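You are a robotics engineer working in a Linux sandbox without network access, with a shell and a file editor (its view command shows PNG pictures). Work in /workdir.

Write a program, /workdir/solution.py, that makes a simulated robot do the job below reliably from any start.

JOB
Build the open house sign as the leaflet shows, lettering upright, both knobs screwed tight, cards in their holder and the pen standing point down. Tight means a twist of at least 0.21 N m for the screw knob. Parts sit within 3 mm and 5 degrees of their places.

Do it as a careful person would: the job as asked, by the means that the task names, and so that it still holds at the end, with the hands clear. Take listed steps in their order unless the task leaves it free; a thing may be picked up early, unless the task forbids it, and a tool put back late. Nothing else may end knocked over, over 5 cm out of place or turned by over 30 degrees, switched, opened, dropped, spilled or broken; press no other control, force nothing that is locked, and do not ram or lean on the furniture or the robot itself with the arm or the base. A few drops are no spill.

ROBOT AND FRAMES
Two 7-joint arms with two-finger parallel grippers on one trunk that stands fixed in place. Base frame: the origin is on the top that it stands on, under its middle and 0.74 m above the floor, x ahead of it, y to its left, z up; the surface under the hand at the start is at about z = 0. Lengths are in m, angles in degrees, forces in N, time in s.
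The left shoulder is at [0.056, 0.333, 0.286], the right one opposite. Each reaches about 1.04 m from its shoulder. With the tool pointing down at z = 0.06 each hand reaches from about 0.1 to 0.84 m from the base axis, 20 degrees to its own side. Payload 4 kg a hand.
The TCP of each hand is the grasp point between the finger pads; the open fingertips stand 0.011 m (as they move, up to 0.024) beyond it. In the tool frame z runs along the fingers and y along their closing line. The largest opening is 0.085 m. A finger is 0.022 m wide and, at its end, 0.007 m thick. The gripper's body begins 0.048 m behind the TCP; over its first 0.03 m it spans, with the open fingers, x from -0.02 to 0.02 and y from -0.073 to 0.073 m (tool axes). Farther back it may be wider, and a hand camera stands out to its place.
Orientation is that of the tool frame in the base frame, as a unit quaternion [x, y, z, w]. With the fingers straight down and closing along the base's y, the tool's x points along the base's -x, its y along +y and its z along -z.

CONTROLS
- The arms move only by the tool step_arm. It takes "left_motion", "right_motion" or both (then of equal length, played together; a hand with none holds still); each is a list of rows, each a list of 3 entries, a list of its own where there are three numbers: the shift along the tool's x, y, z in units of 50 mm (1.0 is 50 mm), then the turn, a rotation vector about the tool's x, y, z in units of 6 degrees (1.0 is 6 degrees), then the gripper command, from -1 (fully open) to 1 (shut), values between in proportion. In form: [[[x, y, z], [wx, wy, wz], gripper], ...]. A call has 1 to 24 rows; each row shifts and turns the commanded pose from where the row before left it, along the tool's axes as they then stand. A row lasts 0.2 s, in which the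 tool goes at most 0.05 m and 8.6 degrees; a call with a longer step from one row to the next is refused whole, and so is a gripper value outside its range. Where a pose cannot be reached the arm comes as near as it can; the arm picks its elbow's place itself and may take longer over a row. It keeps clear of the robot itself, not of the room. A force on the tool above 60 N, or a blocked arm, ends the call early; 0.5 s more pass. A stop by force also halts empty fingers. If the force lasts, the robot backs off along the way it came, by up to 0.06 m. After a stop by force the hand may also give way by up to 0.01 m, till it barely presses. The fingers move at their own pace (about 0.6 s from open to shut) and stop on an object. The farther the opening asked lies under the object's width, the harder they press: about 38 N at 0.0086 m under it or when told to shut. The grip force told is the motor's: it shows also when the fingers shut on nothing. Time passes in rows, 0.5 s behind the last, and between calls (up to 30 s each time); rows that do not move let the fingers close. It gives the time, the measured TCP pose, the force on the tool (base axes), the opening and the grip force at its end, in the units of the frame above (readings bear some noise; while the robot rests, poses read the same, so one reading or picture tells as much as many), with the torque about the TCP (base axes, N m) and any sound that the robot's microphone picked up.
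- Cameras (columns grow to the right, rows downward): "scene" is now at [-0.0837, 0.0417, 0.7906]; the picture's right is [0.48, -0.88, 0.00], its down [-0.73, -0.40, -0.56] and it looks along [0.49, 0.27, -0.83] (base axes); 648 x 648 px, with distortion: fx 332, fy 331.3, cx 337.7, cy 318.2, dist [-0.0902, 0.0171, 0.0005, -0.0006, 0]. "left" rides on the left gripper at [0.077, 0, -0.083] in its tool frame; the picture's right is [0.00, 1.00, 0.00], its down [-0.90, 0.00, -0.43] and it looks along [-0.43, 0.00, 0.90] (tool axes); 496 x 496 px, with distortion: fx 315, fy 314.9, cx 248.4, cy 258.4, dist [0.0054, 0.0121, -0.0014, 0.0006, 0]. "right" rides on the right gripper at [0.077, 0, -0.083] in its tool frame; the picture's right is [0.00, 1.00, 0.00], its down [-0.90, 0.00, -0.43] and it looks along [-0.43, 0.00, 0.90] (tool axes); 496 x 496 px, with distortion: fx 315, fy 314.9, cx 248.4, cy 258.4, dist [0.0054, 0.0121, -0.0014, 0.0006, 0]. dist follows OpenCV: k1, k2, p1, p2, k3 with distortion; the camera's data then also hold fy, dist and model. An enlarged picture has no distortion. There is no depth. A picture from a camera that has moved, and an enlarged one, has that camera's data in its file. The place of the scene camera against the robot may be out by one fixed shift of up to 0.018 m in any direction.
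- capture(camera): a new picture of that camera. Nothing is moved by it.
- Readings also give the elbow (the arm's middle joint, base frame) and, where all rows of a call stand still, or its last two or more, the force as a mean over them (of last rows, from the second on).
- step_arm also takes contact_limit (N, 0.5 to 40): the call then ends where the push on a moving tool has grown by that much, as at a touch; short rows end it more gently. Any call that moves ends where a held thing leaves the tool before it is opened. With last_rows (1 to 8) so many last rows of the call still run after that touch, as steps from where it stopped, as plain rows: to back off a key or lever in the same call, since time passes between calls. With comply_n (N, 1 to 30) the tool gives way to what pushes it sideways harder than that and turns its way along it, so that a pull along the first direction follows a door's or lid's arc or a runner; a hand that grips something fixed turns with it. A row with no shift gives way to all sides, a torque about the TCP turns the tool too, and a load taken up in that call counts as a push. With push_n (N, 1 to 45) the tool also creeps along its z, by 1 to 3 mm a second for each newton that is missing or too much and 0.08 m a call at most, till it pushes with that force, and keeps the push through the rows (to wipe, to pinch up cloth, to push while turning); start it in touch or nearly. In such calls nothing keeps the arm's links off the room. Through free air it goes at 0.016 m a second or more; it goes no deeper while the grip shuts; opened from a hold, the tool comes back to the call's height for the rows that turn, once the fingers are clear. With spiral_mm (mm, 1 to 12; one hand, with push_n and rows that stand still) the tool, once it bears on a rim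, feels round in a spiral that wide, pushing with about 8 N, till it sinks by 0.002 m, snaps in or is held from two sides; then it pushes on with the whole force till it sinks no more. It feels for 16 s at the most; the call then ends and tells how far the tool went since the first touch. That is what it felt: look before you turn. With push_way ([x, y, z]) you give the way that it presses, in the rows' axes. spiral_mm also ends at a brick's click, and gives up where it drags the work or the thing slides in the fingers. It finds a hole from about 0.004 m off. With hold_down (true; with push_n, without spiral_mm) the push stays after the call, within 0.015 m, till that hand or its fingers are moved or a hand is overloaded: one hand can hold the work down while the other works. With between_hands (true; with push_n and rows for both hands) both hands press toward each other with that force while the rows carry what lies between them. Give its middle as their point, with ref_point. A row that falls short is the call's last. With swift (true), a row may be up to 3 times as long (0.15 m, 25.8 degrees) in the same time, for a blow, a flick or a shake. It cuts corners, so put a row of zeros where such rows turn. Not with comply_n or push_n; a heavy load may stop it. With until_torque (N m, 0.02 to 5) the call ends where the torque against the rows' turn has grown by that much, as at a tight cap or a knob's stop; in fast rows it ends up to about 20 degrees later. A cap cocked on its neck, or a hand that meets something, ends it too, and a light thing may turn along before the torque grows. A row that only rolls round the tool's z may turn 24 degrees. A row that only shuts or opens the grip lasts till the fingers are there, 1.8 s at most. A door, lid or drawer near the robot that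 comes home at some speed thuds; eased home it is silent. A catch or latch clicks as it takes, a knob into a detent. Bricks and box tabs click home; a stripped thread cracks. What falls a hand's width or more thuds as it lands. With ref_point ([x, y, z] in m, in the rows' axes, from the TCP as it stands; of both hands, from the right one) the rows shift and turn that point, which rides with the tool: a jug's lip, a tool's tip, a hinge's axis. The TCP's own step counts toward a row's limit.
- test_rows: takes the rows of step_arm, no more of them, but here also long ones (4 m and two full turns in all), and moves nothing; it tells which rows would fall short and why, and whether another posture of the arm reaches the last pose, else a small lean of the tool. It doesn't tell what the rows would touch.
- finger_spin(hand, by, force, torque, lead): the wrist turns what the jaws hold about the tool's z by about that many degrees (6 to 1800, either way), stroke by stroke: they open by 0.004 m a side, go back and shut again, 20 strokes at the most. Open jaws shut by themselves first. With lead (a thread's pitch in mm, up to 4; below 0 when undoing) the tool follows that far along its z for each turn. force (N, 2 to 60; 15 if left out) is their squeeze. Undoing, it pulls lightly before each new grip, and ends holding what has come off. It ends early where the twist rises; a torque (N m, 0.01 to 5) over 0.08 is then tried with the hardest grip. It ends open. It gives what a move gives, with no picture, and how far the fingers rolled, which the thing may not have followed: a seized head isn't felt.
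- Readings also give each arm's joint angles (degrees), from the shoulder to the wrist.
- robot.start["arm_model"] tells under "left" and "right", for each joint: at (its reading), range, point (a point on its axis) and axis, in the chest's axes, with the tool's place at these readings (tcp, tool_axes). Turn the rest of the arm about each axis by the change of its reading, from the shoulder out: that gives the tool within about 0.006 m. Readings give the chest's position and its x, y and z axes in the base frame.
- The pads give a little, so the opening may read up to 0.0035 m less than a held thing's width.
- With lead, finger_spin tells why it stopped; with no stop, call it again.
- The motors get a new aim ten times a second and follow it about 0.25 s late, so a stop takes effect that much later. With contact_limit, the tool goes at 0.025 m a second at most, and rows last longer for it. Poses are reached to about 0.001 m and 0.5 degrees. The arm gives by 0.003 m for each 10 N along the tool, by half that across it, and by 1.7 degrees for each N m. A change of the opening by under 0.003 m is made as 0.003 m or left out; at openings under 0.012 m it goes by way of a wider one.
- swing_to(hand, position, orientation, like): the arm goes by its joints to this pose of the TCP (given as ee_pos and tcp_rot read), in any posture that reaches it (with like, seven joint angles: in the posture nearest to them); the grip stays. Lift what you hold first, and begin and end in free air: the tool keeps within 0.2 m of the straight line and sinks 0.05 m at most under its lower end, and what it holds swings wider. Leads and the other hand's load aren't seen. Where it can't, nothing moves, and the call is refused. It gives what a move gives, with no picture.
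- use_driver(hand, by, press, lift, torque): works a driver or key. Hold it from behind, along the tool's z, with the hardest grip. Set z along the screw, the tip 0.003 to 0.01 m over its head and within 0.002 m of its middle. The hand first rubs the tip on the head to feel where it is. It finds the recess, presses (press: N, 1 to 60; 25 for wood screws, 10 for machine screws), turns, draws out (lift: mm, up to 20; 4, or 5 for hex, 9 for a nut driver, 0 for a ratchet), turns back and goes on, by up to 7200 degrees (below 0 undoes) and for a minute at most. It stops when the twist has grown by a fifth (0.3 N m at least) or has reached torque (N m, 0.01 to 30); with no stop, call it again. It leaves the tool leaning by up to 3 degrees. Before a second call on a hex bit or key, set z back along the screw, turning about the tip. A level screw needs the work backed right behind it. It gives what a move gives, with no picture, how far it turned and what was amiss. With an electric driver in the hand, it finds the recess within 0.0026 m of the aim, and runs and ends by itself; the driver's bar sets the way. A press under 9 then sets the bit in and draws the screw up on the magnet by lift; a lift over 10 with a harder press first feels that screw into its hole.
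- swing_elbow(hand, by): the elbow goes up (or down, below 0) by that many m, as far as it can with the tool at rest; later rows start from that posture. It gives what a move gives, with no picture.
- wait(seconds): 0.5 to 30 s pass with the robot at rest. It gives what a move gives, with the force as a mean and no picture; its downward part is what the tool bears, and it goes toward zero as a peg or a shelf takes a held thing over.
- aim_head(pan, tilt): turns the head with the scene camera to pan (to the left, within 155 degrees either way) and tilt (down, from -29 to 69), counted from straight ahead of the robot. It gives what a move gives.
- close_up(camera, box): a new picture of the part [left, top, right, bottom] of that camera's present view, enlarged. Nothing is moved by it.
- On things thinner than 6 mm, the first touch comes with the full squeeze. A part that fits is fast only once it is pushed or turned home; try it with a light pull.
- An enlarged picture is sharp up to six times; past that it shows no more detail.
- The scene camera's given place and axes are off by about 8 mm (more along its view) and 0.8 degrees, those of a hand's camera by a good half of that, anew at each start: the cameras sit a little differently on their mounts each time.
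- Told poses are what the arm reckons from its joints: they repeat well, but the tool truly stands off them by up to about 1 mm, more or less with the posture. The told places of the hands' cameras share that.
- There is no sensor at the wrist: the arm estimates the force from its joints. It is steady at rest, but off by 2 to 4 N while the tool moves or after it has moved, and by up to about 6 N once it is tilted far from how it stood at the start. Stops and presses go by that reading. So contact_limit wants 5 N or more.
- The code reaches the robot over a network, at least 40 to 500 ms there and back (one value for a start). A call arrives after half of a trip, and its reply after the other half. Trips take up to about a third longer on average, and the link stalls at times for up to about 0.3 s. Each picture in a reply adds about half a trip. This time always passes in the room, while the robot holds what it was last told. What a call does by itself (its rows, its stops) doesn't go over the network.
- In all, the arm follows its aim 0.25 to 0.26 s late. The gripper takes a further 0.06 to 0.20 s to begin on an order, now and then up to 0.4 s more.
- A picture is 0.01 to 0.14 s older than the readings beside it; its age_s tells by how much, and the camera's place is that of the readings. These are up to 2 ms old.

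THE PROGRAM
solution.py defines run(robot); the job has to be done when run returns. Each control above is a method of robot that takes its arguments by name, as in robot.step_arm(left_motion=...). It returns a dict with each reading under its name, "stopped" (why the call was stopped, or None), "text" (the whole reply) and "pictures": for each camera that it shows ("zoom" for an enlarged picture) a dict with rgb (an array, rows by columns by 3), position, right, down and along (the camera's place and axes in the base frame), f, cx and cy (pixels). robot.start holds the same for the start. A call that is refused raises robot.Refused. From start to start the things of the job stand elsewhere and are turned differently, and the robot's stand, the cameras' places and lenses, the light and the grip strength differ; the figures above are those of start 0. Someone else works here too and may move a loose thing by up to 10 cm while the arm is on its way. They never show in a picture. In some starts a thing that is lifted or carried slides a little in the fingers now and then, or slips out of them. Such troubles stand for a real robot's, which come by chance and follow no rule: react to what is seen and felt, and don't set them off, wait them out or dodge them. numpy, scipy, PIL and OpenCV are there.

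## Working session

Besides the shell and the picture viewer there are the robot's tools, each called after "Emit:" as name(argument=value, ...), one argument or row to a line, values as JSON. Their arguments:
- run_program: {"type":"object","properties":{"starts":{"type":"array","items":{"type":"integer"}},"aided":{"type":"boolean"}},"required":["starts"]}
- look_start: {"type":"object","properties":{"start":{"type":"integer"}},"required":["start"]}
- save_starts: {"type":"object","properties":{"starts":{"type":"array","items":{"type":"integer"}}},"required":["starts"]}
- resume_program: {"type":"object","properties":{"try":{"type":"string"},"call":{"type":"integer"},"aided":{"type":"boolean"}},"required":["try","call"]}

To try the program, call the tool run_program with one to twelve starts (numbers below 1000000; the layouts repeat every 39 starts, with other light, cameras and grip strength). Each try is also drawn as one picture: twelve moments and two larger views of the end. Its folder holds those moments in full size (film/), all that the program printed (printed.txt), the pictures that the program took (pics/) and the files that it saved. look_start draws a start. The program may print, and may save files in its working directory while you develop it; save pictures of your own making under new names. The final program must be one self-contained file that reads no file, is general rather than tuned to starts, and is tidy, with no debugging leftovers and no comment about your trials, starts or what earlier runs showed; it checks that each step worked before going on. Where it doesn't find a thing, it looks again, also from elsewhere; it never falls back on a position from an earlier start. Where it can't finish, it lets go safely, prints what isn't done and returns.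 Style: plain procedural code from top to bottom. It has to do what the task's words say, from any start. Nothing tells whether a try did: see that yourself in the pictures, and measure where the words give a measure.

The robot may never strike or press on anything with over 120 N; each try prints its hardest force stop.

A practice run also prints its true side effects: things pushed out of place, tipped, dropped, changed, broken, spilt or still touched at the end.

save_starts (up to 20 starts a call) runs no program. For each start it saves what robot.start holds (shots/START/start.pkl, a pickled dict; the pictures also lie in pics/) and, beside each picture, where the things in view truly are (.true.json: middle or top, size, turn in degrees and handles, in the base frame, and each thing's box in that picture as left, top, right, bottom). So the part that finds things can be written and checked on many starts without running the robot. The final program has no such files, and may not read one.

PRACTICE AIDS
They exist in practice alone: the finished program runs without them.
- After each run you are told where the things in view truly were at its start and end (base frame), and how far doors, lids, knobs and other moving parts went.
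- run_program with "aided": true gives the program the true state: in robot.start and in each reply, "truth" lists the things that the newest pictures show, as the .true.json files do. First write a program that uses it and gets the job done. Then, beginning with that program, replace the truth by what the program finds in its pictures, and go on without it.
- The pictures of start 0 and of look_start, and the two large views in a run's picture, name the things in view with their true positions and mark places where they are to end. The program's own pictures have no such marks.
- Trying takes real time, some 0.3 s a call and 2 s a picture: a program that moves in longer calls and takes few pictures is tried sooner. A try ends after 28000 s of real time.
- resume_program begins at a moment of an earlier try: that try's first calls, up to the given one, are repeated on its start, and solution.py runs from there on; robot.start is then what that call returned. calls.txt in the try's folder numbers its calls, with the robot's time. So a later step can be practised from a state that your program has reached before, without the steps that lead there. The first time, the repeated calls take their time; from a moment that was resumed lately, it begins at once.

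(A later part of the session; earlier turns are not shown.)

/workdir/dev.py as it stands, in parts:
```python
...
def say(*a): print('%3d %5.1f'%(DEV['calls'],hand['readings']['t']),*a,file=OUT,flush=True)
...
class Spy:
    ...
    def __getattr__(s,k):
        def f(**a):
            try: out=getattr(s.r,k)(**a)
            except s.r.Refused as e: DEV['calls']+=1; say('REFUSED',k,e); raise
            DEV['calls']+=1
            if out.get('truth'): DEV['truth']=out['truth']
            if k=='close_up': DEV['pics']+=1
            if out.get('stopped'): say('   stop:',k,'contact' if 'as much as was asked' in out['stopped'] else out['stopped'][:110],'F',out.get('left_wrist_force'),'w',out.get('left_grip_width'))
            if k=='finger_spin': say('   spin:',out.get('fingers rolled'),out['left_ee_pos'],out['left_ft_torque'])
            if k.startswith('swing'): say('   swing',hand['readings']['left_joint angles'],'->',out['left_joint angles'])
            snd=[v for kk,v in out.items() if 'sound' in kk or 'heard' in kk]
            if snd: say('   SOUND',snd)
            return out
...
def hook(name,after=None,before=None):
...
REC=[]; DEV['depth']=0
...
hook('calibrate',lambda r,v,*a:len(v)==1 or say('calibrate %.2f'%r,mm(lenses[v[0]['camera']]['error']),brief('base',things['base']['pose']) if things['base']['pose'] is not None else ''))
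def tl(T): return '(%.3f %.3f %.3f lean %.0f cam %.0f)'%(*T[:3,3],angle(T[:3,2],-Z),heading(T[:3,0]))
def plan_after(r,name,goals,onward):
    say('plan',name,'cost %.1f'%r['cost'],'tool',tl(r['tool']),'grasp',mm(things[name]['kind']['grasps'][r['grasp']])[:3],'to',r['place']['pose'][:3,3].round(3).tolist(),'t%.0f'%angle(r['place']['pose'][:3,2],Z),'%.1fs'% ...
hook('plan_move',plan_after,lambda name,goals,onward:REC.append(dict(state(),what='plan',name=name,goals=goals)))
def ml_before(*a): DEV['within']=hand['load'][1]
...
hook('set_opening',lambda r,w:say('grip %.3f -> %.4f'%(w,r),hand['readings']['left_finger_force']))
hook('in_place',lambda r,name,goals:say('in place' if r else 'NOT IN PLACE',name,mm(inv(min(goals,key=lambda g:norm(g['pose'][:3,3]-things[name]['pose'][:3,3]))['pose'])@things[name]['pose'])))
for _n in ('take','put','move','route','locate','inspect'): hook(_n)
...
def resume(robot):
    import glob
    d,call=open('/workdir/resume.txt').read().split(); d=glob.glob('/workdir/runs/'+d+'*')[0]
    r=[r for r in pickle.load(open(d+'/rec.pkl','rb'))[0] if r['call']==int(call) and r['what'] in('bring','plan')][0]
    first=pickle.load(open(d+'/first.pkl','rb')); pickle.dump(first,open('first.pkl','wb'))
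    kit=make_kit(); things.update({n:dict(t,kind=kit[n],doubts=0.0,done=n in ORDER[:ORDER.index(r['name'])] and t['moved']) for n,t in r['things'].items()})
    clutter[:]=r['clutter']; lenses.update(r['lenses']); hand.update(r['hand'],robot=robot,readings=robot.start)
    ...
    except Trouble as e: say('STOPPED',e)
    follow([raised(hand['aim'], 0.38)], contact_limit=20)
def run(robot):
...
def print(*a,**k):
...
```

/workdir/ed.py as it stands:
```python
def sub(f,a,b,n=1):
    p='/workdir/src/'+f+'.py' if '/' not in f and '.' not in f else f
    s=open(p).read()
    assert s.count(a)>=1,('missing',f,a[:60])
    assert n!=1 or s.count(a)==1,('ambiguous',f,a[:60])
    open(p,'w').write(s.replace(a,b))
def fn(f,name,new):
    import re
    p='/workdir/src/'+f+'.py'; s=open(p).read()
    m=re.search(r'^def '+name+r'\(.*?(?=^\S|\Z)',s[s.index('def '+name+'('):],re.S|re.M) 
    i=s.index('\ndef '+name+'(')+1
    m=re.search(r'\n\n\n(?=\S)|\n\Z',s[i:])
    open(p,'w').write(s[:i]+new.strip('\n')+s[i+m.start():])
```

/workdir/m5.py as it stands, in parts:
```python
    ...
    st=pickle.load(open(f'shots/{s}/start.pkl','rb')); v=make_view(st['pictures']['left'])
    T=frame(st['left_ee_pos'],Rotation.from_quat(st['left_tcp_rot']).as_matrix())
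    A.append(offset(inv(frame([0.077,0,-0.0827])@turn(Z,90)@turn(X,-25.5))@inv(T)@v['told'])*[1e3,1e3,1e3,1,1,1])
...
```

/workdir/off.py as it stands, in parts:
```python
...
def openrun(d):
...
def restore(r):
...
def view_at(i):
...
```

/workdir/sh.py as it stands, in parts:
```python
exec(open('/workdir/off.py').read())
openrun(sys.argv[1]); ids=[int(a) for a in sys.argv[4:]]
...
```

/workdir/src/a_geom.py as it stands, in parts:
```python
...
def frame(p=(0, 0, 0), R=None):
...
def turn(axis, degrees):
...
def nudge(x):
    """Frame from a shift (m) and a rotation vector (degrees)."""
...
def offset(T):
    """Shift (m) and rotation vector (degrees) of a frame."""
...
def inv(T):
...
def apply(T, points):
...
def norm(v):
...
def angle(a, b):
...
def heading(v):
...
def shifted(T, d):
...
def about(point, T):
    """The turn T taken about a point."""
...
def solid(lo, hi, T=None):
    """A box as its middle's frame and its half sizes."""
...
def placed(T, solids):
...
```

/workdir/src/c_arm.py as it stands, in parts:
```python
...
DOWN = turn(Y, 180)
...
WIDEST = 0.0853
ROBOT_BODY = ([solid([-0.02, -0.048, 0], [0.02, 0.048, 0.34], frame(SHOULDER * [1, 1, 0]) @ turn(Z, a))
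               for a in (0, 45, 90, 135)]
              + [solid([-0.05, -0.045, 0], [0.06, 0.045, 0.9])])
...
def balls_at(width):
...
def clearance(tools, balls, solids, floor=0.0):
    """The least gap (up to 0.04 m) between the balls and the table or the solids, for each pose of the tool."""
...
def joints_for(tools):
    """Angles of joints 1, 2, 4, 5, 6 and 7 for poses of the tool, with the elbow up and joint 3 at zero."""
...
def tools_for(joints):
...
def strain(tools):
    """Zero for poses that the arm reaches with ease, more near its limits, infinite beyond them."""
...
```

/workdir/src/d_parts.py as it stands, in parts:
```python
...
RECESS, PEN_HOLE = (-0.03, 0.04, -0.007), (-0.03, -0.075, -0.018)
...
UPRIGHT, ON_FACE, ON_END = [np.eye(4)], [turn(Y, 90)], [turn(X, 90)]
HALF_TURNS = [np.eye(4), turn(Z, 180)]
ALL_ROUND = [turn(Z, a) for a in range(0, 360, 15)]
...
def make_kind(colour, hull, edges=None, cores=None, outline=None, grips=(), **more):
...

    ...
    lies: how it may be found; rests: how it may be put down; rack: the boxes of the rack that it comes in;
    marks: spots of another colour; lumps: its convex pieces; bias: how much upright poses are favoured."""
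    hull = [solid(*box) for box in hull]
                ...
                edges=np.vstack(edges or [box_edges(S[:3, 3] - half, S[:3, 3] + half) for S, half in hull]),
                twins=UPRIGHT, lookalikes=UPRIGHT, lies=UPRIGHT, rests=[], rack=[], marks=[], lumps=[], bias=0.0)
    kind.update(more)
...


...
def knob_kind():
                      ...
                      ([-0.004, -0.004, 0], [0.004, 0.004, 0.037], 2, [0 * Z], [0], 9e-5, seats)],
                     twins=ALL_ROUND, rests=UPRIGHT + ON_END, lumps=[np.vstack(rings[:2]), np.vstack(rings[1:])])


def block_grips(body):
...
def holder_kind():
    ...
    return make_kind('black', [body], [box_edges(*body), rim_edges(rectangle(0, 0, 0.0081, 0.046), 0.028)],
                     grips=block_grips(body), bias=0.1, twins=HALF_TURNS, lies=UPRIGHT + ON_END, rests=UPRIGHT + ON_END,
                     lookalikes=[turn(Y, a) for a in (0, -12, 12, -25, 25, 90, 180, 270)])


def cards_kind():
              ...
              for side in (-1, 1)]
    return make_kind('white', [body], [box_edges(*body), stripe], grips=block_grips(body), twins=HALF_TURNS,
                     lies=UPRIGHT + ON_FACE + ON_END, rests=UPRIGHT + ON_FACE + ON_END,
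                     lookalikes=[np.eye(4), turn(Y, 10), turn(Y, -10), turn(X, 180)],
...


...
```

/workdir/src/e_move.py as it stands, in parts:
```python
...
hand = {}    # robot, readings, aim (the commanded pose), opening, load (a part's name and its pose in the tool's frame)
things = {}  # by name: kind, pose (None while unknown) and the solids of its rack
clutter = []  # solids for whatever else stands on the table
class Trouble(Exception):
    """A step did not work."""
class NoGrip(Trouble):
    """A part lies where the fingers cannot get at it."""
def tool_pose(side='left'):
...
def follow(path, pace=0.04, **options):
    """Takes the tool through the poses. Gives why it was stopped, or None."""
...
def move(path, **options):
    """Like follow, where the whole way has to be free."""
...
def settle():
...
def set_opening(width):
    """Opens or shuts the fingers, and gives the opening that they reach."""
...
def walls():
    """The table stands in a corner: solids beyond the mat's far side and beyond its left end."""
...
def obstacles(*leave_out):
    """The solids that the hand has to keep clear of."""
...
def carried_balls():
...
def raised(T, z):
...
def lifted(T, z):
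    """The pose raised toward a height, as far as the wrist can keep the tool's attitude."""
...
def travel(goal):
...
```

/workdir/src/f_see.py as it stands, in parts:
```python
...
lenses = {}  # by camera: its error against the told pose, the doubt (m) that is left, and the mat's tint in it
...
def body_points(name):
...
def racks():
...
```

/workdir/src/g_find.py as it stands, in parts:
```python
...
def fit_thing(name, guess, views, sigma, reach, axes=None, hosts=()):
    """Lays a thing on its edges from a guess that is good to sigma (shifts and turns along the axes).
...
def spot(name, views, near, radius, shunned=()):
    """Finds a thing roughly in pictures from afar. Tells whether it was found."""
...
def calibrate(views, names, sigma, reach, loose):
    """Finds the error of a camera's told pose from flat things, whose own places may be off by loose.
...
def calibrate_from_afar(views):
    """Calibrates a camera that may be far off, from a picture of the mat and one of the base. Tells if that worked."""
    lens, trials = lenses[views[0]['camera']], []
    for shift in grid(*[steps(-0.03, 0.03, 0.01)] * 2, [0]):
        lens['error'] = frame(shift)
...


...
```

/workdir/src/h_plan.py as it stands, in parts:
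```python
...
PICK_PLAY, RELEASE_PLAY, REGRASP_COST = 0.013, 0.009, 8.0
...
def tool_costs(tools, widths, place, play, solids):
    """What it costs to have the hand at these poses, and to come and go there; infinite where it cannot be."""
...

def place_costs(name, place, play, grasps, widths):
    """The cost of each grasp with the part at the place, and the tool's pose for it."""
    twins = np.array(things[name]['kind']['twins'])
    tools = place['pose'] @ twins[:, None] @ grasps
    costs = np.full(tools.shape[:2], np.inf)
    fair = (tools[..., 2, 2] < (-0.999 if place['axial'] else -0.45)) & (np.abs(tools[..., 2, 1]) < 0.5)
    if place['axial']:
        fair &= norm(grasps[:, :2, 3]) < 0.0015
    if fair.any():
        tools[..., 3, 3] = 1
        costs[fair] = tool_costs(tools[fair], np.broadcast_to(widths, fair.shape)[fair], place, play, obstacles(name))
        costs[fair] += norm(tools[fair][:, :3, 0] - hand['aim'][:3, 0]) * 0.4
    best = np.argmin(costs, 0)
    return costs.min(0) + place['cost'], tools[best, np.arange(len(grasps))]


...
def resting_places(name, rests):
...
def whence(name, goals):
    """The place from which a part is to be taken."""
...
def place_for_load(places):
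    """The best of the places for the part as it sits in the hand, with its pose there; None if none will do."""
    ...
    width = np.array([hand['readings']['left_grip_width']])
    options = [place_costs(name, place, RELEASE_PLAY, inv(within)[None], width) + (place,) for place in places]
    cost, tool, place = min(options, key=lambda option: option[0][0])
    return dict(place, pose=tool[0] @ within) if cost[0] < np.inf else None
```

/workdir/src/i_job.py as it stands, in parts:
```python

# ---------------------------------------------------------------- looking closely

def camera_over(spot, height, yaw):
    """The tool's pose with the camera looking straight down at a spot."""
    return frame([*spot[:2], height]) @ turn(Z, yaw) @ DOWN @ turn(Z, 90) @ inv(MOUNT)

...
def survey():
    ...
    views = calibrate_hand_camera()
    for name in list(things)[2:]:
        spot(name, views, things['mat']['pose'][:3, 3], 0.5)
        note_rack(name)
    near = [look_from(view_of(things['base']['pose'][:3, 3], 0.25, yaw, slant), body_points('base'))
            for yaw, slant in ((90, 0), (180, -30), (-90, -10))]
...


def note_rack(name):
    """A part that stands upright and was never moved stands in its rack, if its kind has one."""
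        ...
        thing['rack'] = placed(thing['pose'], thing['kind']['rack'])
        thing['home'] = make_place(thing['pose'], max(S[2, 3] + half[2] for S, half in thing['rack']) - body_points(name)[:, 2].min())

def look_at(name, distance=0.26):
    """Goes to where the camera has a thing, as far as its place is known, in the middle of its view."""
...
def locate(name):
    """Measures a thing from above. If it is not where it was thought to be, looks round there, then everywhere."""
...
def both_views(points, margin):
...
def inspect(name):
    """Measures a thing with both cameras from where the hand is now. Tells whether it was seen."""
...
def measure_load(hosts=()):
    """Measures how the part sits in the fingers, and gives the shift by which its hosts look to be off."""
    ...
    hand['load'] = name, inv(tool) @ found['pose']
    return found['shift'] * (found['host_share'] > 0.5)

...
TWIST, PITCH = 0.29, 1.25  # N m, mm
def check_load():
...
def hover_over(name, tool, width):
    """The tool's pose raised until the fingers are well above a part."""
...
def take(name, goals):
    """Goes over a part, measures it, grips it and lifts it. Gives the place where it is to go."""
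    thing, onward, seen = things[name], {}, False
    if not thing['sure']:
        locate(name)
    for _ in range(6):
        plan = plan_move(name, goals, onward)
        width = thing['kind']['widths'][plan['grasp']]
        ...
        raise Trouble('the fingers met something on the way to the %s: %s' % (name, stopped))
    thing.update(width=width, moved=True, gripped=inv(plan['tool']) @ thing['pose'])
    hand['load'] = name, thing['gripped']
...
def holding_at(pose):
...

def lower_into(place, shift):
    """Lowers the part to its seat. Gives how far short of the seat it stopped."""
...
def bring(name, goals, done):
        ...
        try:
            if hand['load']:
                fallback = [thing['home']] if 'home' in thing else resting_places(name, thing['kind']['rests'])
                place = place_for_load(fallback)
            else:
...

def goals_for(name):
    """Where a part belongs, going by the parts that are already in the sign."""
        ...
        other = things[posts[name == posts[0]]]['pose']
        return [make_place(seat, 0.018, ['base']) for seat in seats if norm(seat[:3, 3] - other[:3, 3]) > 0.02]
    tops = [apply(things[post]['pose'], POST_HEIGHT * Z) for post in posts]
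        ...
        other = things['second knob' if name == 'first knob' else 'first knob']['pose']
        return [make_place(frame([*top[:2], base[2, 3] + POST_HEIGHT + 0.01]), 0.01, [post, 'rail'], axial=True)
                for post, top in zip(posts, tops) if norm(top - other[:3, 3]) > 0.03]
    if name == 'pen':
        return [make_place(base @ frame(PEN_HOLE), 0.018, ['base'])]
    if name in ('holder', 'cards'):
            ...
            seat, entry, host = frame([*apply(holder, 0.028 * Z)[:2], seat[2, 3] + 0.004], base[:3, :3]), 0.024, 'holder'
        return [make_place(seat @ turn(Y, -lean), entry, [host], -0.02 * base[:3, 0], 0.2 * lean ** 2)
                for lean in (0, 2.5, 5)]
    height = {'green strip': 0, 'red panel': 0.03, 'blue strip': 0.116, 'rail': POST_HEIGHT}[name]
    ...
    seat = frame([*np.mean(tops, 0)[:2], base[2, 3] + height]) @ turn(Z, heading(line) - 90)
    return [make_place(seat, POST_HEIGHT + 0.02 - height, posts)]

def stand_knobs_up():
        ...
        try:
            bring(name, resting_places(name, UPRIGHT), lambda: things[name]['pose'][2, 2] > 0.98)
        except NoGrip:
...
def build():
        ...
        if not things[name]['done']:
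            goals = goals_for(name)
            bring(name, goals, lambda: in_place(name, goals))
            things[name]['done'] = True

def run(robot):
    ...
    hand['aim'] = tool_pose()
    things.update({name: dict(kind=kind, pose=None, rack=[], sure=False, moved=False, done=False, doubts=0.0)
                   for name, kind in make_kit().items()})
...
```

```bash
cd /workdir && sed -i 's/steps(-0.03, 0.03, 0.01)\] \* 2, \[0\]):/steps(-0.04, 0.04, 0.01)] * 2, [0]):/' src/g_find.py && cat > t1.py <<'E'
exec(open('off.py').read())
openrun('021_start3')
r=[r for r in REC if r['what']=='fit' and r['name']=='base'][-1]; restore(r)
things['base']['pose']=frame([0.2947,0.34,0.034])
lenses['scene']=dict(error=np.eye(4),doubt=0.015,tint=None)
v=[view_at(25),view_at(26)]; print(calibrate_from_afar(v),calibrate(v,['mat','base'],0.001,0.001,0),offset(lenses['scene']['error']))
for d in ('021_start0','021_start4','021_start6'):
    openrun(d); r=[r for r in REC if r['what']=='bring'][0]; B=r['things']['base']['pose'][:3,3]*[1,1,0]
    print(d,[(((S[:3,3]-B)*1e3).round().tolist(),(h*1e3).round().tolist()) for S,h in r['clutter']])
j=json.load(open('shots/15/pics/000_scene.true.json')); print(str(j)[:900])
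E
python t1.py; cat tab.py | head -20
```

```text
True 0.8299048781947101 [ 0.001 -0.002  0.012 -0.115  0.111  0.716]
021_start0 [([1.0, -581.0, 5.0], [81.0, 26.0, 5.0]), ([44.0, -283.0, 10.0], [19.0, 57.0, 10.0]), ([67.0, -582.0, 5.0], [80.0, 26.0, 5.0]), ([46.0, -180.0, 10.0], [4.0, 3.0, 10.0]), ([166.0, -600.0, 75.0], [62.0, 69.0, 75.0])]
021_start4 [([-30.0, -180.0, 10.0], [4.0, 5.0, 10.0]), ([1.0, -581.0, 5.0], [81.0, 25.0, 5.0]), ([45.0, -285.0, 10.0], [57.0, 17.0, 10.0]), ([45.0, -180.0, 10.0], [5.0, 4.0, 10.0]), ([69.0, -583.0, 5.0], [26.0, 79.0, 5.0]), ([177.0, -601.0, 75.0], [61.0, 75.0, 75.0])]
021_start6 [([-29.0, -180.0, 10.0], [4.0, 4.0, 10.0]), ([1.0, -581.0, 5.0], [81.0, 26.0, 5.0]), ([44.0, -286.0, 10.0], [19.0, 54.0, 10.0]), ([45.0, -181.0, 10.0], [5.0, 4.0, 10.0]), ([48.0, -583.0, 5.0], [79.0, 8.0, 5.0]), ([84.0, -581.0, 5.0], [12.0, 81.0, 5.0]), ([176.0, -593.0, 75.0], [54.0, 78.0, 75.0])]
{'time_s': 0.0, 'things': [{'name': 'grooved post', 'centre': [0.455, 0.74, 0.101], 'size': [0.02, 0.02, 0.184], 'yaw': -90.0, 'tilt': 0, 'foot_top_z': [0.009, 0.193], 'box': [257, 188, 275, 233]}, {'name': 'grooved post', 'centre': [0.455, 0.65, 0.101], 'size': [0.02, 0.02, 0.184], 'yaw': 90.0, 'tilt': 0, 'foot_top_z': [0.009, 0.193], 'box': [278, 198, 295, 244]}, {'name': 'green sign strip', 'centre': [0.325, 0.695, 0.023], 'size': [0.186, 0.006, 0.03], 'yaw': -90.0, 'tilt': 0, 'foot_top_z': [0.008, 0.038], 'box': [253, 256, 274, 274]}, {'name': 'red sign panel', 'centre': [0.39, 0.695, 0.051], 'size': [0.186, 0.006, 0.086], 'yaw': -90.0, 'tilt': 0, 'foot_top_z': [0.008, 0.094], 'box': [245, 221, 288, 258]}, {'name': 'blue sign strip', 'centre': [0.26, 0.695, 0.023], 'size': [0.186, 0.006, 0.03], 'yaw': -90.0, 'tilt': 0, 'foot_top_z': [0.008, 0.038], 'box': [245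, 275, 259, 287]}, {'nam
import json,pickle,glob,collections
for s in range(39):
    th={}
    for c in ['scene','left','right']:
        for t in json.load(open(f'shots/{s}/pics/000_{c}.true.json'))['things']:
            th[(t['name'],tuple(t['centre']))]=t
    g=lambda n:[t for k,t in sorted(th.items()) if k[0]==n]
    f=lambda t:"(%.3f %.3f %.3f y%d t%d)"%(*t['centre'],t['yaw'],t['tilt'])
    pen=g('guest pen')[0]['centre']
    print(s,'B %.3f %.3f'%(pen[0]-.13,pen[1]+.235),'pack',*map(f,g('business card pack')),'hold',*map(f,g('card holder')),'kn',*map(f,g('screw knob')),'P',*[t['yaw'] for t in g('grooved post')+g('red sign panel')+g('green sign strip')+g('blue sign strip')+g('cap rail')])
```

```bash
cd /workdir && cp -r src src_021 && cat > e1.py <<'E'
exec(open('ed.py').read())
# places with give; skewed grips
fn('h_plan','make_place','''
def make_place(pose, entry=0.0, hosts=(), aside=(0, 0, 0), cost=0.0, give=6.0, axial=False):
    """A pose for a part.

    entry: how deep it sinks into its hosts; aside: a step out from under an overhang; give: how far it may lean
    as it goes in; axial: it is to be screwed on."""
    way = [0 * Z, (entry + 0.008) * Z]
    if any(aside):
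        way.append(way[-1] + 0.01 * Z + aside)
    return dict(pose=pose, entry=entry, hosts=hosts, way=np.array(way), cost=cost, give=give, axial=axial)
''')
fn('h_plan','place_costs','''
def place_costs(name, place, play, grasps, widths):
    """The cost of each grasp with the part at the place, and the tool's pose for it."""
    twins = np.array(things[name]['kind']['twins'])
    tools = place['pose'] @ twins[:, None] @ grasps
    costs = np.full(tools.shape[:2], np.inf)
    fair = (tools[..., 2, 2] < (-0.96 if place['axial'] else -0.45)) & (np.abs(tools[..., 2, 1]) < 0.5)
    if fair.any():
        costs[fair] = tool_costs(tools[fair], np.broadcast_to(widths, fair.shape)[fair], place, play, obstacles(name))
        costs[fair] += norm(tools[fair][:, :3, 0] - hand['aim'][:3, 0]) * 0.4
    if place['axial']:
        costs += 50 * (1 + tools[..., 2, 2]) + 400 * norm(grasps[:, :2, 3])
    best = np.argmin(costs, 0)
    return costs.min(0) + place['cost'], tools[best, np.arange(len(grasps))]
''')
fn('h_plan','plan_move','''
def add_rests(name, onward):
    """Adds places to put the part down on its way, with what it costs to get from them to a goal."""
    kind, rests = things[name]['kind'], resting_places(name, things[name]['kind']['rests'])
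    at_rest = np.array([place_costs(name, rest, PICK_PLAY, kind['grasps'], kind['widths'])[0] for rest in rests])
    best = np.min(onward['costs'], 0)
    for _ in range(3):
        by_rest = at_rest + (at_rest + kind['costs'] + best).min(1, keepdims=True) + REGRASP_COST
        best = np.minimum(best, by_rest.min(0))
    onward['places'] += rests
    onward['costs'] += list(by_rest)


def plan_move(name, goals, onward):
    """Chooses a grasp and where to put the part: at a goal, or at a rest from which the goal is in reach.

    onward keeps what has been worked out about the goals and rests from call to call. Where there is no room for
    a square grip, the part is gripped askew, and the fingers turn it as they close."""
    thing, kind = things[name], things[name]['kind']
    grasps = kind['grasps'], kind['widths']
    if not onward:
        onward.update(places=list(goals), grasp=[],
                      costs=[place_costs(name, goal, RELEASE_PLAY, *grasps)[0] for goal in goals])
    for skew in kind['skews']:
        start = whence(name, goals)
        start['pose'] = about(apply(thing['pose'], kind['middle']), turn(Z, skew)) @ thing['pose']
        costs, tools = place_costs(name, start, PICK_PLAY, *grasps)
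        costs += kind['costs'] + thing['doubts']
        if np.min(costs + onward['costs']) > 3 * REGRASP_COST and len(onward['places']) == len(goals) and kind['rests']:
            add_rests(name, onward)
        totals = costs + onward['costs']
        totals[:, onward['grasp']] -= 4
        place, grasp = np.unravel_index(np.argmin(totals), totals.shape)
        if totals[place, grasp] < np.inf:
            onward['grasp'] = [grasp]
            return dict(tool=tools[grasp], grasp=grasp, start=start, place=onward['places'][place],
                        cost=totals[place, grasp])
    raise NoGrip('there is no way to grip the ' + name)
''')
s=open('src/h_plan.py').read()
s+='''

def leaning_place(place):
    """The part's pose at the place, leaning within its give if the hand needs that; None if that is not enough."""
    name, within = hand['load']
    width = np.array([hand['readings']['left_grip_width']] * 5)
    leans = np.array([0, 0.5, -0.5, 1, -1]) * place['give']
    poses = np.array([about(place['pose'][:3, 3], turn(hand['aim'][:3, 1], lean)) @ place['pose'] for lean in leans])
    costs = tool_costs(poses @ inv(within), width, place, RELEASE_PLAY, obstacles(name))
    costs += 8 * (leans / place['give']) ** 2
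    return poses[np.argmin(costs)] if costs.min() < np.inf else None
'''
open('src/h_plan.py','w').write(s)
sub('d_parts',"lumps=[], bias=0.0)","lumps=[], bias=0.0, skews=[0])")
sub('d_parts',"bias: how much upright poses are favoured.","bias: how much upright poses are favoured;\n    skews: how far askew it may be gripped.")
sub('d_parts',"lumps=[np.vstack(rings[:2]), np.vstack(rings[1:])])","lumps=[np.vstack(rings[:2]), np.vstack(rings[1:])],\n                     skews=[0, 8, -8, 16, -16, 24, -24, 34, -34, 45, -45])")
sub('d_parts',"bias=0.1,","bias=0.1, skews=[0, 6, -6],")
sub('d_parts',"grips=block_grips(body), twins=HALF_TURNS,\n","grips=block_grips(body), twins=HALF_TURNS,\n                     skews=[0, 6, -6],")
sub('i_job',"gripped=inv(plan['tool']) @ thing['pose'])","gripped=inv(plan['tool']) @ plan['start']['pose'])")
sub('i_job',"""    for name in list(things)[2:]:
        if things[name]['pose'] is None:
            locate(name)
""","""    for name in list(things)[:1:-1]:
        if things[name]['pose'] is None or name in LOOSE:
            locate(name)
""")
sub('i_job',"# ---------------------------------------------------------------- looking closely\n","# ---------------------------------------------------------------- looking closely\n\nLOOSE = ('first knob', 'second knob', 'holder', 'cards')\n\n")
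sub('i_job',"""    if not thing['sure']:
        locate(name)
    for _ in range(6):
        plan""","""    for _ in range(6):
        plan""")
sub('i_job',"""    return found['shift'] * (found['host_share'] > 0.5)""","""    if hosts and found['host_share'] < 0.3:
        raise Trouble('the %s is not where it was' % ' or the '.join(hosts))
    return found['shift'] * (found['host_share'] > 0.5)""")
s=open('src/i_job.py').read()
i=s.index('def lower_into('); j=s.index('def goals_for(')
s=s[:i]+'''def lower_into(place, seat):
    """Lowers the part to its seat. Gives how far short of the seat it stopped."""
    if place['entry'] > 0.04:
        if follow([holding_at(shifted(seat, Z * (place['entry'] - 0.036)))], contact_limit=7):
            return place['entry']
        before = hand['load'][1]
        measure_load()
        if norm(offset(inv(before) @ hand['load'][1])[3:]) > 2:
            return place['entry']
    follow([holding_at(shifted(seat, -0.003 * Z))], contact_limit=7)
    return (tool_pose() @ hand['load'][1])[2, 3] - seat[2, 3]


def twist_knob(degrees, **options):
    """Turns the held knob about its own axis, clockwise from above."""
    follow([about(apply(hand['aim'], hand['load'][1][:3, 3]), turn(Z, -degrees)) @ hand['aim']], **options)
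    hand['aim'] = tool_pose()


def put(name, place):
    """Carries the part to a place, lines it up and lowers it until it is seated, or has started on its thread."""
    way = place['way']
    enough = 0.0095 if place['axial'] else np.clip(0.3 * place['entry'], 0.003, 0.006) if place['entry'] else np.inf
    travel(holding_at(shifted(place['pose'], way[-1] + 0.006 * Z)))
    if len(way) > 2:
        move([holding_at(shifted(place['pose'], way[1] + 0.006 * Z))], pace=0.015)
    for feel in 0.001 * np.array([0 * Z, 0 * Z, Y, -Y, X, -X]):
        shift = measure_load(place['hosts']) + feel
        seat = leaning_place(place)
        if seat is None:
            raise Trouble('the %s has slid too far in the fingers' % name)
        above = holding_at(shifted(seat, shift + way[1] - 0.004 * Z))
        move([raised(above, hand['aim'][2, 3]), above], pace=0.01)
        settle()
        shift[:2] += np.clip((above[:3, 3] - tool_pose()[:3, 3])[:2], -0.002, 0.002)
        short = lower_into(place, shifted(seat, shift))
        check_load()
        if place['axial']:
            twist_knob(20 if short < enough else -12, **({'push_n': 5} if short < enough else {}))
        if short < enough:
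            return
        move([raised(hand['aim'], above[2, 3] + 0.008)], pace=0.015)
    raise Trouble('the %s does not go in' % name)


def release():
    name, within = hand['load']
    things[name].update(pose=tool_pose() @ within, sure=True)
    set_opening(things[name]['width'] + RELEASE_PLAY)
    hand['load'] = None


def withdraw(name, way=(0 * Z,)):
    """Takes the open fingers off a part, along a place's way."""
    path = [shifted(hand['aim'], shift) for shift in way]
    top = hover_over(name, path[-1], things[name]['width'])[2, 3]
    move(path + [raised(path[-1], top)], pace=0.02)


def set_down(name):
    """Puts the held part back in its rack, or on a free spot."""
    thing = things[name]
    place = place_for_load([thing['home']]) if 'home' in thing else None
    place = place or place_for_load(resting_places(name, thing['kind']['rests']))
    if place is None:
        raise Trouble('the %s cannot be put down as it is held' % name)
    put(name, place)
    release()
    withdraw(name, place['way'])
    inspect(name)


def on_stud(name, goals):
    pose = things[name]['pose']
    offs = [pose[:3, 3] - goal['pose'][:3, 3] for goal in goals if goal['axial']]
    return pose[2, 2] > 0.98 and any(norm(off[:2]) < 0.004 and -0.003 < off[2] < 0.0125 for off in offs)


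def screw_tight(name):
    """Grips a knob that stands on its stud from straight above, and turns it until twice running the twist is reached."""
    thing = things[name]
    tools = frame(thing['pose'][:3, 3] + 0.033 * Z) @ turn(Z, heading(hand['aim'][:3, 0]) + 180) @ np.array(ALL_ROUND) @ DOWN
    tool = tools[np.argmin(strain(tools) + norm(tools[:, :3, 0] - hand['aim'][:3, 0]))]
    hand['opening'] = thing['width'] + PICK_PLAY
    if norm(tool[:3, 3] - hand['aim'][:3, 3]) > 0.02:
        travel(hover_over(name, tool, thing['width']))
    if follow([tool], contact_limit=10):
        raise Trouble('the fingers met something on the way to the ' + name)
    reached = False
    for _ in range(8):
        spun = hand['robot'].finger_spin(hand='left', by=90 if reached else 1800, force=15, torque=TWIST, lead=PITCH)
        hand['readings'] = spun
        hand['aim'] = tool_pose()
        thing['pose'][2, 3] = hand['aim'][2, 3] - 0.033
        before, reached = reached, 'torque asked' in (spun['stopped'] or '')
        if before and reached:
            thing['tight'] = True
            return
    raise Trouble('the %s does not get tight' % name)


def in_place(name, goals):
    """Whether a part sits at one of the goals, and is tight if it is screwed on."""
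    thing, kind, pose = things[name], things[name]['kind'], things[name]['pose']
    for goal in goals:
        for twin in kind['twins']:
            there = goal['pose'] @ twin
            turned = angle(pose[:3, 2], there[:3, 2]) if kind['twins'] is ALL_ROUND else norm(offset(inv(there) @ pose)[3:])
            if norm(apply(pose, kind['middle']) - apply(there, kind['middle'])) < 0.0028 and turned < 4.5:
                return thing['tight'] or not goal['axial']
    return False


def recover(name):
    """After a trouble: lets go of a part that is not rightly held, and gets the hand out into free air."""
    settle()
    hand['aim'] = tool_pose()
    if hand['load'] and abs(hand['readings']['left_grip_width'] - things[name]['width']) > 0.0035:
        things[name]['pose'] = tool_pose() @ hand['load'][1]
        hand['load'] = None
        set_opening(max(hand['readings']['left_grip_width'], things[name]['width']) + RELEASE_PLAY)
    things[name]['sure'] = False
    follow([shifted(hand['aim'], 0.04 * Z)], pace=0.015, contact_limit=15)


def find_sign_again():
    """Measures the base anew; what is built on it goes with it."""
    before = things['base']['pose']
    locate('base')
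    for thing in things.values():
        if thing['done']:
            thing['pose'] = things['base']['pose'] @ inv(before) @ thing['pose']


def advance(name, goals):
    """Takes a part one step toward its goals: to a rest, to a goal, or down its stud."""
    if not on_stud(name, goals):
        place = take(name, goals)
        put(name, place_for_load([place]) or place)
        release()
        if not place['axial']:
            return withdraw(name, place['way'])
    screw_tight(name)
    withdraw(name)


def bring(name, goals_of, done):
    """Brings a part to one of its goals, by way of rests if need be, until it is seen to be done."""
    last_trouble = None
    for _ in range(12):
        try:
            if hand['load']:
                set_down(name)
                find_sign_again()
            if not things[name]['sure']:
                locate(name)
            goals = goals_of(name)
            if done(name, goals):
                return
            advance(name, goals)
            inspect(name)
        except Trouble as trouble:
            recover(name)
            if isinstance(trouble, NoGrip) and isinstance(last_trouble, NoGrip):
                raise
            print('%s; trying again' % trouble)
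            last_trouble = trouble
    raise Trouble('the %s is not in its place' % name)


def give_up():
    """Puts down whatever the hand still holds: properly if it can, else straight down until it touches."""
    name = hand['load'][0]
    try:
        set_down(name)
    except Trouble:
        recover(name)
    if hand['load']:
        lowest = apply(hand['aim'], carried_balls()[:, :3])[:, 2].min()
        follow([shifted(hand['aim'], -lowest * Z)], contact_limit=6)
        release()


# ---------------------------------------------------------------- the job

ORDER = ['first post', 'second post', 'green strip', 'red panel', 'blue strip', 'rail',
         'first knob', 'second knob', 'holder', 'cards', 'pen']


'''+s[j:]
open('src/i_job.py','w').write(s)
sub('i_job',"make_place(seat, 0.018, ['base']) for","make_place(seat, 0.018, ['base'], give=2) for")
sub('i_job',"[post, 'rail'], axial=True)","[post, 'rail'], give=2, axial=True)")
sub('i_job',"frame(PEN_HOLE), 0.018, ['base'])]","frame(PEN_HOLE), 0.018, ['base'], give=2)]")
sub('i_job',"0.2 * lean ** 2)\n","0.2 * lean ** 2, 3)\n")
sub('i_job',"- height, posts)]","- height, posts, give=1.2 if name == 'red panel' else 2.5)]")
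sub('i_job',"bring(name, resting_places(name, UPRIGHT), lambda: things[name]['pose'][2, 2] > 0.98)","bring(name, lambda knob: resting_places(knob, UPRIGHT), lambda knob, _: things[knob]['pose'][2, 2] > 0.98)")
sub('i_job',"""            goals = goals_for(name)
            bring(name, goals, lambda: in_place(name, goals))
""","""            bring(name, goals_for, in_place)
""")
sub('i_job',"moved=False, done=False,","moved=False, tight=False, done=False,")
sub('i_job',"""    follow([raised(hand['aim'], 0.38)], contact_limit=20)""","""    if hand['load']:
        give_up()
    follow([lifted(hand['aim'], 0.38)], contact_limit=20)""")
sub('h_plan',"    options = [place_costs(name, place, RELEASE_PLAY, inv(within)[None], width) + (place,) for place in places]\n    cost, tool, place = min(options, key=lambda option: option[0][0])\n","    options = [place_costs(name, place, RELEASE_PLAY, inv(within)[None], width) + (place,) for place in places]\n    cost, tool, place = min(options, key=lambda option: option[0][0], default=([np.inf], None, None))\n")
sub('dev.py',"hook('in_place',lambda r,name,goals:say(","hook('in_place',lambda r,name,goals:things[name]['moved'] and say(")
sub('dev.py',"dict(t,kind=kit[n],doubts=0.0,","dict({'tight':False}|t,kind=kit[n],doubts=0.0,")
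E
python e1.py; grep -n "skews" src/d_parts.py; grep -n "def in_place" -B3 src/i_job.py | head; sed -n '/^def note_rack/,/^def look_at/p' src/i_job.py
```

```text
61:    skews: how far askew it may be gripped."""
67:                twins=UPRIGHT, lookalikes=UPRIGHT, lies=UPRIGHT, rests=[], rack=[], marks=[], lumps=[], bias=0.0, skews=[0])
143:                     skews=[0, 8, -8, 16, -16, 24, -24, 34, -34, 45, -45])
155:                     grips=block_grips(body), bias=0.1, skews=[0, 6, -6], twins=HALF_TURNS, lies=UPRIGHT + ON_END, rests=UPRIGHT + ON_END,
164:                     skews=[0, 6, -6],                     lies=UPRIGHT + ON_FACE + ON_END, rests=UPRIGHT + ON_FACE + ON_END,
346-    raise Trouble('the %s does not get tight' % name)
347-
348-
349:def in_place(name, goals):
def note_rack(name):
    """A part that stands upright and was never moved stands in its rack, if its kind has one."""
    thing = things[name]
    if thing['kind']['rack'] and not thing['moved'] and thing['pose'] is not None and thing['pose'][2, 2] > 0.99:
        if name.endswith(('strip', 'panel')) and thing['pose'][:3, 0] @ things['base']['pose'][:3, 0] < 0:
            thing['pose'] = thing['pose'] @ turn(Z, 180)
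        thing['rack'] = placed(thing['pose'], thing['kind']['rack'])
        thing['home'] = make_place(thing['pose'], max(S[2, 3] + half[2] for S, half in thing['rack']) - body_points(name)[:, 2].min())


def look_at(name, distance=0.26):
```

```bash
cd /workdir && cat > e1.py <<'E'
exec(open('ed.py').read())
sub('d_parts',"rests=[], rack=[], marks=[], lumps=[], bias=0.0, skews=[0])","rests=[], rack=[], marks=[], lumps=[],\n                bias=0.0, skews=[0])")
sub('d_parts',"skews=[0, 6, -6], twins=HALF_TURNS, lies=UPRIGHT + ON_END, rests","skews=[0, 6, -6], twins=HALF_TURNS,\n                     lies=UPRIGHT + ON_END, rests")
sub('d_parts',"skews=[0, 6, -6],                     lies=","skews=[0, 6, -6], lies=")
fn('i_job','find_sign_again','''
def find_sign_again():
    """Looks whether the base is still where it was; if not, finds it anew, with all that is built on it."""
    before = things['base']['pose']
    look_at('base', 0.4)
    views = both_views(body_points('base'), 0.06)
    if fit_thing('base', before, views, [0.0005, 0.0005, 0, 0, 0, 0.2], 0.001)['share'] > 0.55:
        return
    if not spot('base', views, before[:3, 3], 0.12) or calibrate(views[:1], ['base'], 0, 0.003, 0.003) < 0.55:
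        things['base']['pose'] = before
    for thing in things.values():
        if thing['done']:
            thing['pose'] = things['base']['pose'] @ inv(before) @ thing['pose']
''')
E
python e1.py; cat > dry.py <<'E'
# dry run of planning and moving with perfect sight: python dry.py seed layouts...
exec(open('/workdir/off.py').read())
import traceback
KIT=make_kit(); W={}; LOG=[]; V='-v' in sys.argv
def truth(s):
    th={}
    for c in ['scene','left','right']:
        for t in json.load(open(f'/workdir/shots/{s}/pics/000_{c}.true.json'))['things']: th[(t['name'],tuple(t['centre']))]=t
    return lambda n:[t for k,t in sorted(th.items()) if k[0]==n]
def centred(name,R,c): return frame(np.array(c)-R[:3,:3]@KIT[name]['middle'],R[:3,:3])
def world(s,rng):
    g=truth(s); B=np.array(g('guest pen')[0]['centre'])*[1,1,0]+[-.13,.235,0]
    w={'mat':frame(B+[.06,0,0]),'base':frame(B+[0,0,.034]),'rail':frame(B+[.135,0,.02]),'first post':frame(B+[.16,.21,.026]),'second post':frame(B+[.16,.3,.026])@turn(Z,180),
       'red panel':frame(B+[.095,.255,.008]),'green strip':frame(B+[.03,.255,.008]),'blue strip':frame(B+[-.035,.255,.008]),'pen':frame(B+[.13,-.235,.008])}
    L=(g('sign leaflet') or [dict(centre=B+[.32,0,.133],yaw=-90)])[0]
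    w['leaflet']=centred('leaflet',turn(Z,L['yaw']+90)@turn(Y,31),np.array(L['centre'])-[0.018,0,0])
    for n,t in zip(('first knob','second knob'),g('screw knob')*2): w[n]=centred(n,turn(Z,rng.uniform(0,360))@turn(X,t['tilt']),t['centre'])
    for n,tn in (('holder','card holder'),('cards','business card pack')):
        t=g(tn)[0]; w[n]=centred(n,turn(Z,t['yaw']+90)@turn(Y,t['tilt']),t['centre'])
    cl=[solid([-.004,-.004,0],[.004,.004,.021],frame(B+[x,-.18,0])) for x in(-.03,.045)]+[solid([-.018,-.056,0],[.018,.056,.021],frame(B+[.045,-.285,0])),solid([-.06,-.075,0],[.06,.075,.15],frame(B+[.17,-.6,0]))]
    return w,cl
class Fake:
    class Refused(Exception): pass
    def __init__(s,T): s.T=T; s.w=WIDEST; s.held=None; s.t=0; s.spins=0; s.start=s.read(); s.bad=set()
    def read(s,stopped=None):
        return {'left_ee_pos':s.T[:3,3].tolist(),'left_tcp_rot':Rotation.from_matrix(s.T[:3,:3]).as_quat().tolist(),'left_grip_width':s.w,'stopped':stopped,'left_joint angles':[0]*7,'t':s.t}
    def step_arm(s,left_motion,**o):
        path=[]
        for d,r,g in left_motion:
            assert norm(np.array(d))<=1.001 and (norm(np.array(r))*6<=8.6)
            s.T=s.T@nudge(np.r_[np.array(d)*.05,np.array(r)*6]); path.append(s.T); s.t+=0.2 if 'contact_limit' not in o else max(.2,norm(np.array(d))*2)
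            want=(1-g)/2*WIDEST
            if g==1 and not s.held: s.held=hand['load']; s.w=things[s.held[0]]['width']; DEV['picks']+=1
            if g<1: s.held=None; s.w=want
            if s.held: W[s.held[0]]=s.T@s.held[1]
        s.t+=.5; path=np.array(path); j=joints_for(path)
        lim=np.array([[-360,-128,-147,-360,-119,-174],[360,128,147,360,119,174]])
        if ((j<lim[0])|(j>lim[1])).any() or not np.allclose(tools_for(j),path,atol=2e-3): s.bad.add('JOINTS %s %s'%(DEV['name'],j[np.argmax(((j<lim[0])|(j>lim[1])).any(1))].round()))
        skip=(DEV['name'],)
        sol=ROBOT_BODY+walls()+racks()+[e for n in W if n not in skip for e in placed(W[n],KIT[n]['hull'])]+DEV['cl']
        if clearance(path,balls_at(s.w),sol).min()<0: s.bad.add('HIT %s %s'%(DEV['name'],path[np.argmin(clearance(path,balls_at(s.w),sol))][:3,3].round(3)))
        if 'contact_limit' in o and s.held and DEV['seat'] is not None:
            dz=DEV['seat']-W[s.held[0]][2,3]
            if dz>0: s.T=shifted(s.T,dz*Z); W[s.held[0]]=s.T@s.held[1]; return s.read('contact')
        return s.read()
    def wait(s,seconds): s.t+=seconds; return s.read()
    def finger_spin(s,**a):
        dz=W[DEV['name']][2,3]-.191; s.T=shifted(s.T,-dz*Z); W[DEV['name']][2,3]=.191; s.held=None; return s.read('torque asked')
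DEV={}
def inspect(name): things[name].update(pose=W[name].copy(),sure=True); note_rack(name); return True
confirm=inspect
def measure_load(hosts=()):
    things[hand['load'][0]]['pose']=W[hand['load'][0]].copy(); return np.zeros(3)
def find_sign_again(): pass
def park_right_arm(): pass
def survey():
    for n in things: things[n]['pose']=W[n].copy(); note_rack(n)
    clutter[:]=DEV['cl']
    for n in LOOSE: locate(n)
_lower,_bring,_plan,_release=lower_into,bring,plan_move,release
def lower_into(place,seat):
    DEV['seat']=place['pose'][2,3]+.0082*place['axial']; r=_lower(place,seat); DEV['seat']=None; return r
def bring(name,*a): DEV['name']=name; _bring(name,*a)
def plan_move(name,goals,onward):
    first=not onward; r=_plan(name,goals,onward)
    if first:
        DEV['costs'].append('%s:%.0f'%(''.join(w[0] for w in name.split()) if ' ' in name else name[:3],r['cost']))
        if V: _print(name,'cost %.1f'%r['cost'],r['tool'][:3,3],'lean %.0f cam %.0f'%(angle(r['tool'][:3,2],-Z),heading(r['tool'][:3,0])),r['place']['pose'][:3,3],'t%.0f'%angle(r['place']['pose'][:3,2],Z))
    return r
_print=print
def print(*a): LOG.append(' '.join(map(str,a)))
def dry(s,seed,change=None):
    rng=np.random.default_rng([s,seed]); w,cl=world(s,rng); W.clear(); W.update(w); LOG.clear(); things.clear(); clutter.clear()
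    DEV.update(cl=cl,picks=0,name='',seat=None,costs=[])
    if change: change(rng)
    st=pickle.load(open('/workdir/shots/%d/start.pkl'%s,'rb')); robot=Fake(frame(st['left_ee_pos'],Rotation.from_quat(st['left_tcp_rot']).as_matrix())); t=time.time()
    try: run(robot)
    except Exception: traceback.print_exc()
    ok=all(things[n]['done'] for n in ORDER)
    _print(s,'OK' if ok else 'FAIL','picks',DEV['picks'],'t %.0f cpu %.0f'%(robot.t,time.time()-t),' '.join(c for c in DEV['costs'] if float(c.split(':')[1])>12),sorted(robot.bad)[:3] or '',sorted(set(LOG)) or '',flush=True)
_mk=make_kit
def make_kit(): return KIT
if __name__=='__main__':
    args=[int(a) for a in sys.argv[1:] if a!='-v']
    for s in args[1:] or range(39): dry(s,args[0])
E
python dry.py 0 0 -v
```

```text
first knob cost 23.3 [0.291 0.24  0.038] lean 15 cam -97 [ 0.451 -0.011  0.015] t90
first knob cost 6.1 [ 0.423 -0.027  0.029] lean 52 cam 30 [ 0.435 -0.02   0.   ] t0
second knob cost 21.4 [0.382 0.207 0.041] lean 15 cam 97 [0.485 0.139 0.015] t90
second knob cost 6.1 [0.485 0.106 0.029] lean 52 cam 90 [0.485 0.12  0.   ] t0
first post cost 0.6 [0.405 0.6   0.156] lean 0 cam 90 [0.28  0.292 0.034] t0
second post cost 0.6 [0.405 0.69  0.156] lean 0 cam 90 [0.28  0.488 0.034] t0
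green strip cost 8.4 [0.275 0.651 0.05 ] lean 9 cam -90 [0.28  0.39  0.034] t0
red panel cost 0.6 [0.34  0.645 0.1  ] lean 0 cam 90 [0.28  0.39  0.064] t0
blue strip cost 3.7 [0.21  0.645 0.05 ] lean 0 cam 90 [0.28 0.39 0.15] t0
rail cost 1.3 [0.38  0.408 0.041] lean 6 cam 90 [0.28  0.39  0.181] t0
first knob cost 0.1 [ 0.435 -0.02   0.035] lean 0 cam 90 [0.28  0.292 0.191] t0
second knob cost 0.1 [0.485 0.12  0.035] lean 0 cam 75 [0.28  0.488 0.191] t0
holder cost 8.2 [0.194 0.095 0.043] lean 45 cam -19 [0.215 0.43  0.027] t0
cards cost 12.1 [0.368 0.073 0.064] lean 45 cam -50 [0.215 0.43  0.031] t5
pen cost 3.6 [0.384 0.16  0.128] lean 45 cam 30 [0.215 0.315 0.016] t0
0 OK picks 15 t 399 cpu 16 fk:23 sk:21 ['HIT cards [0.21  0.414 0.124]'] 
```

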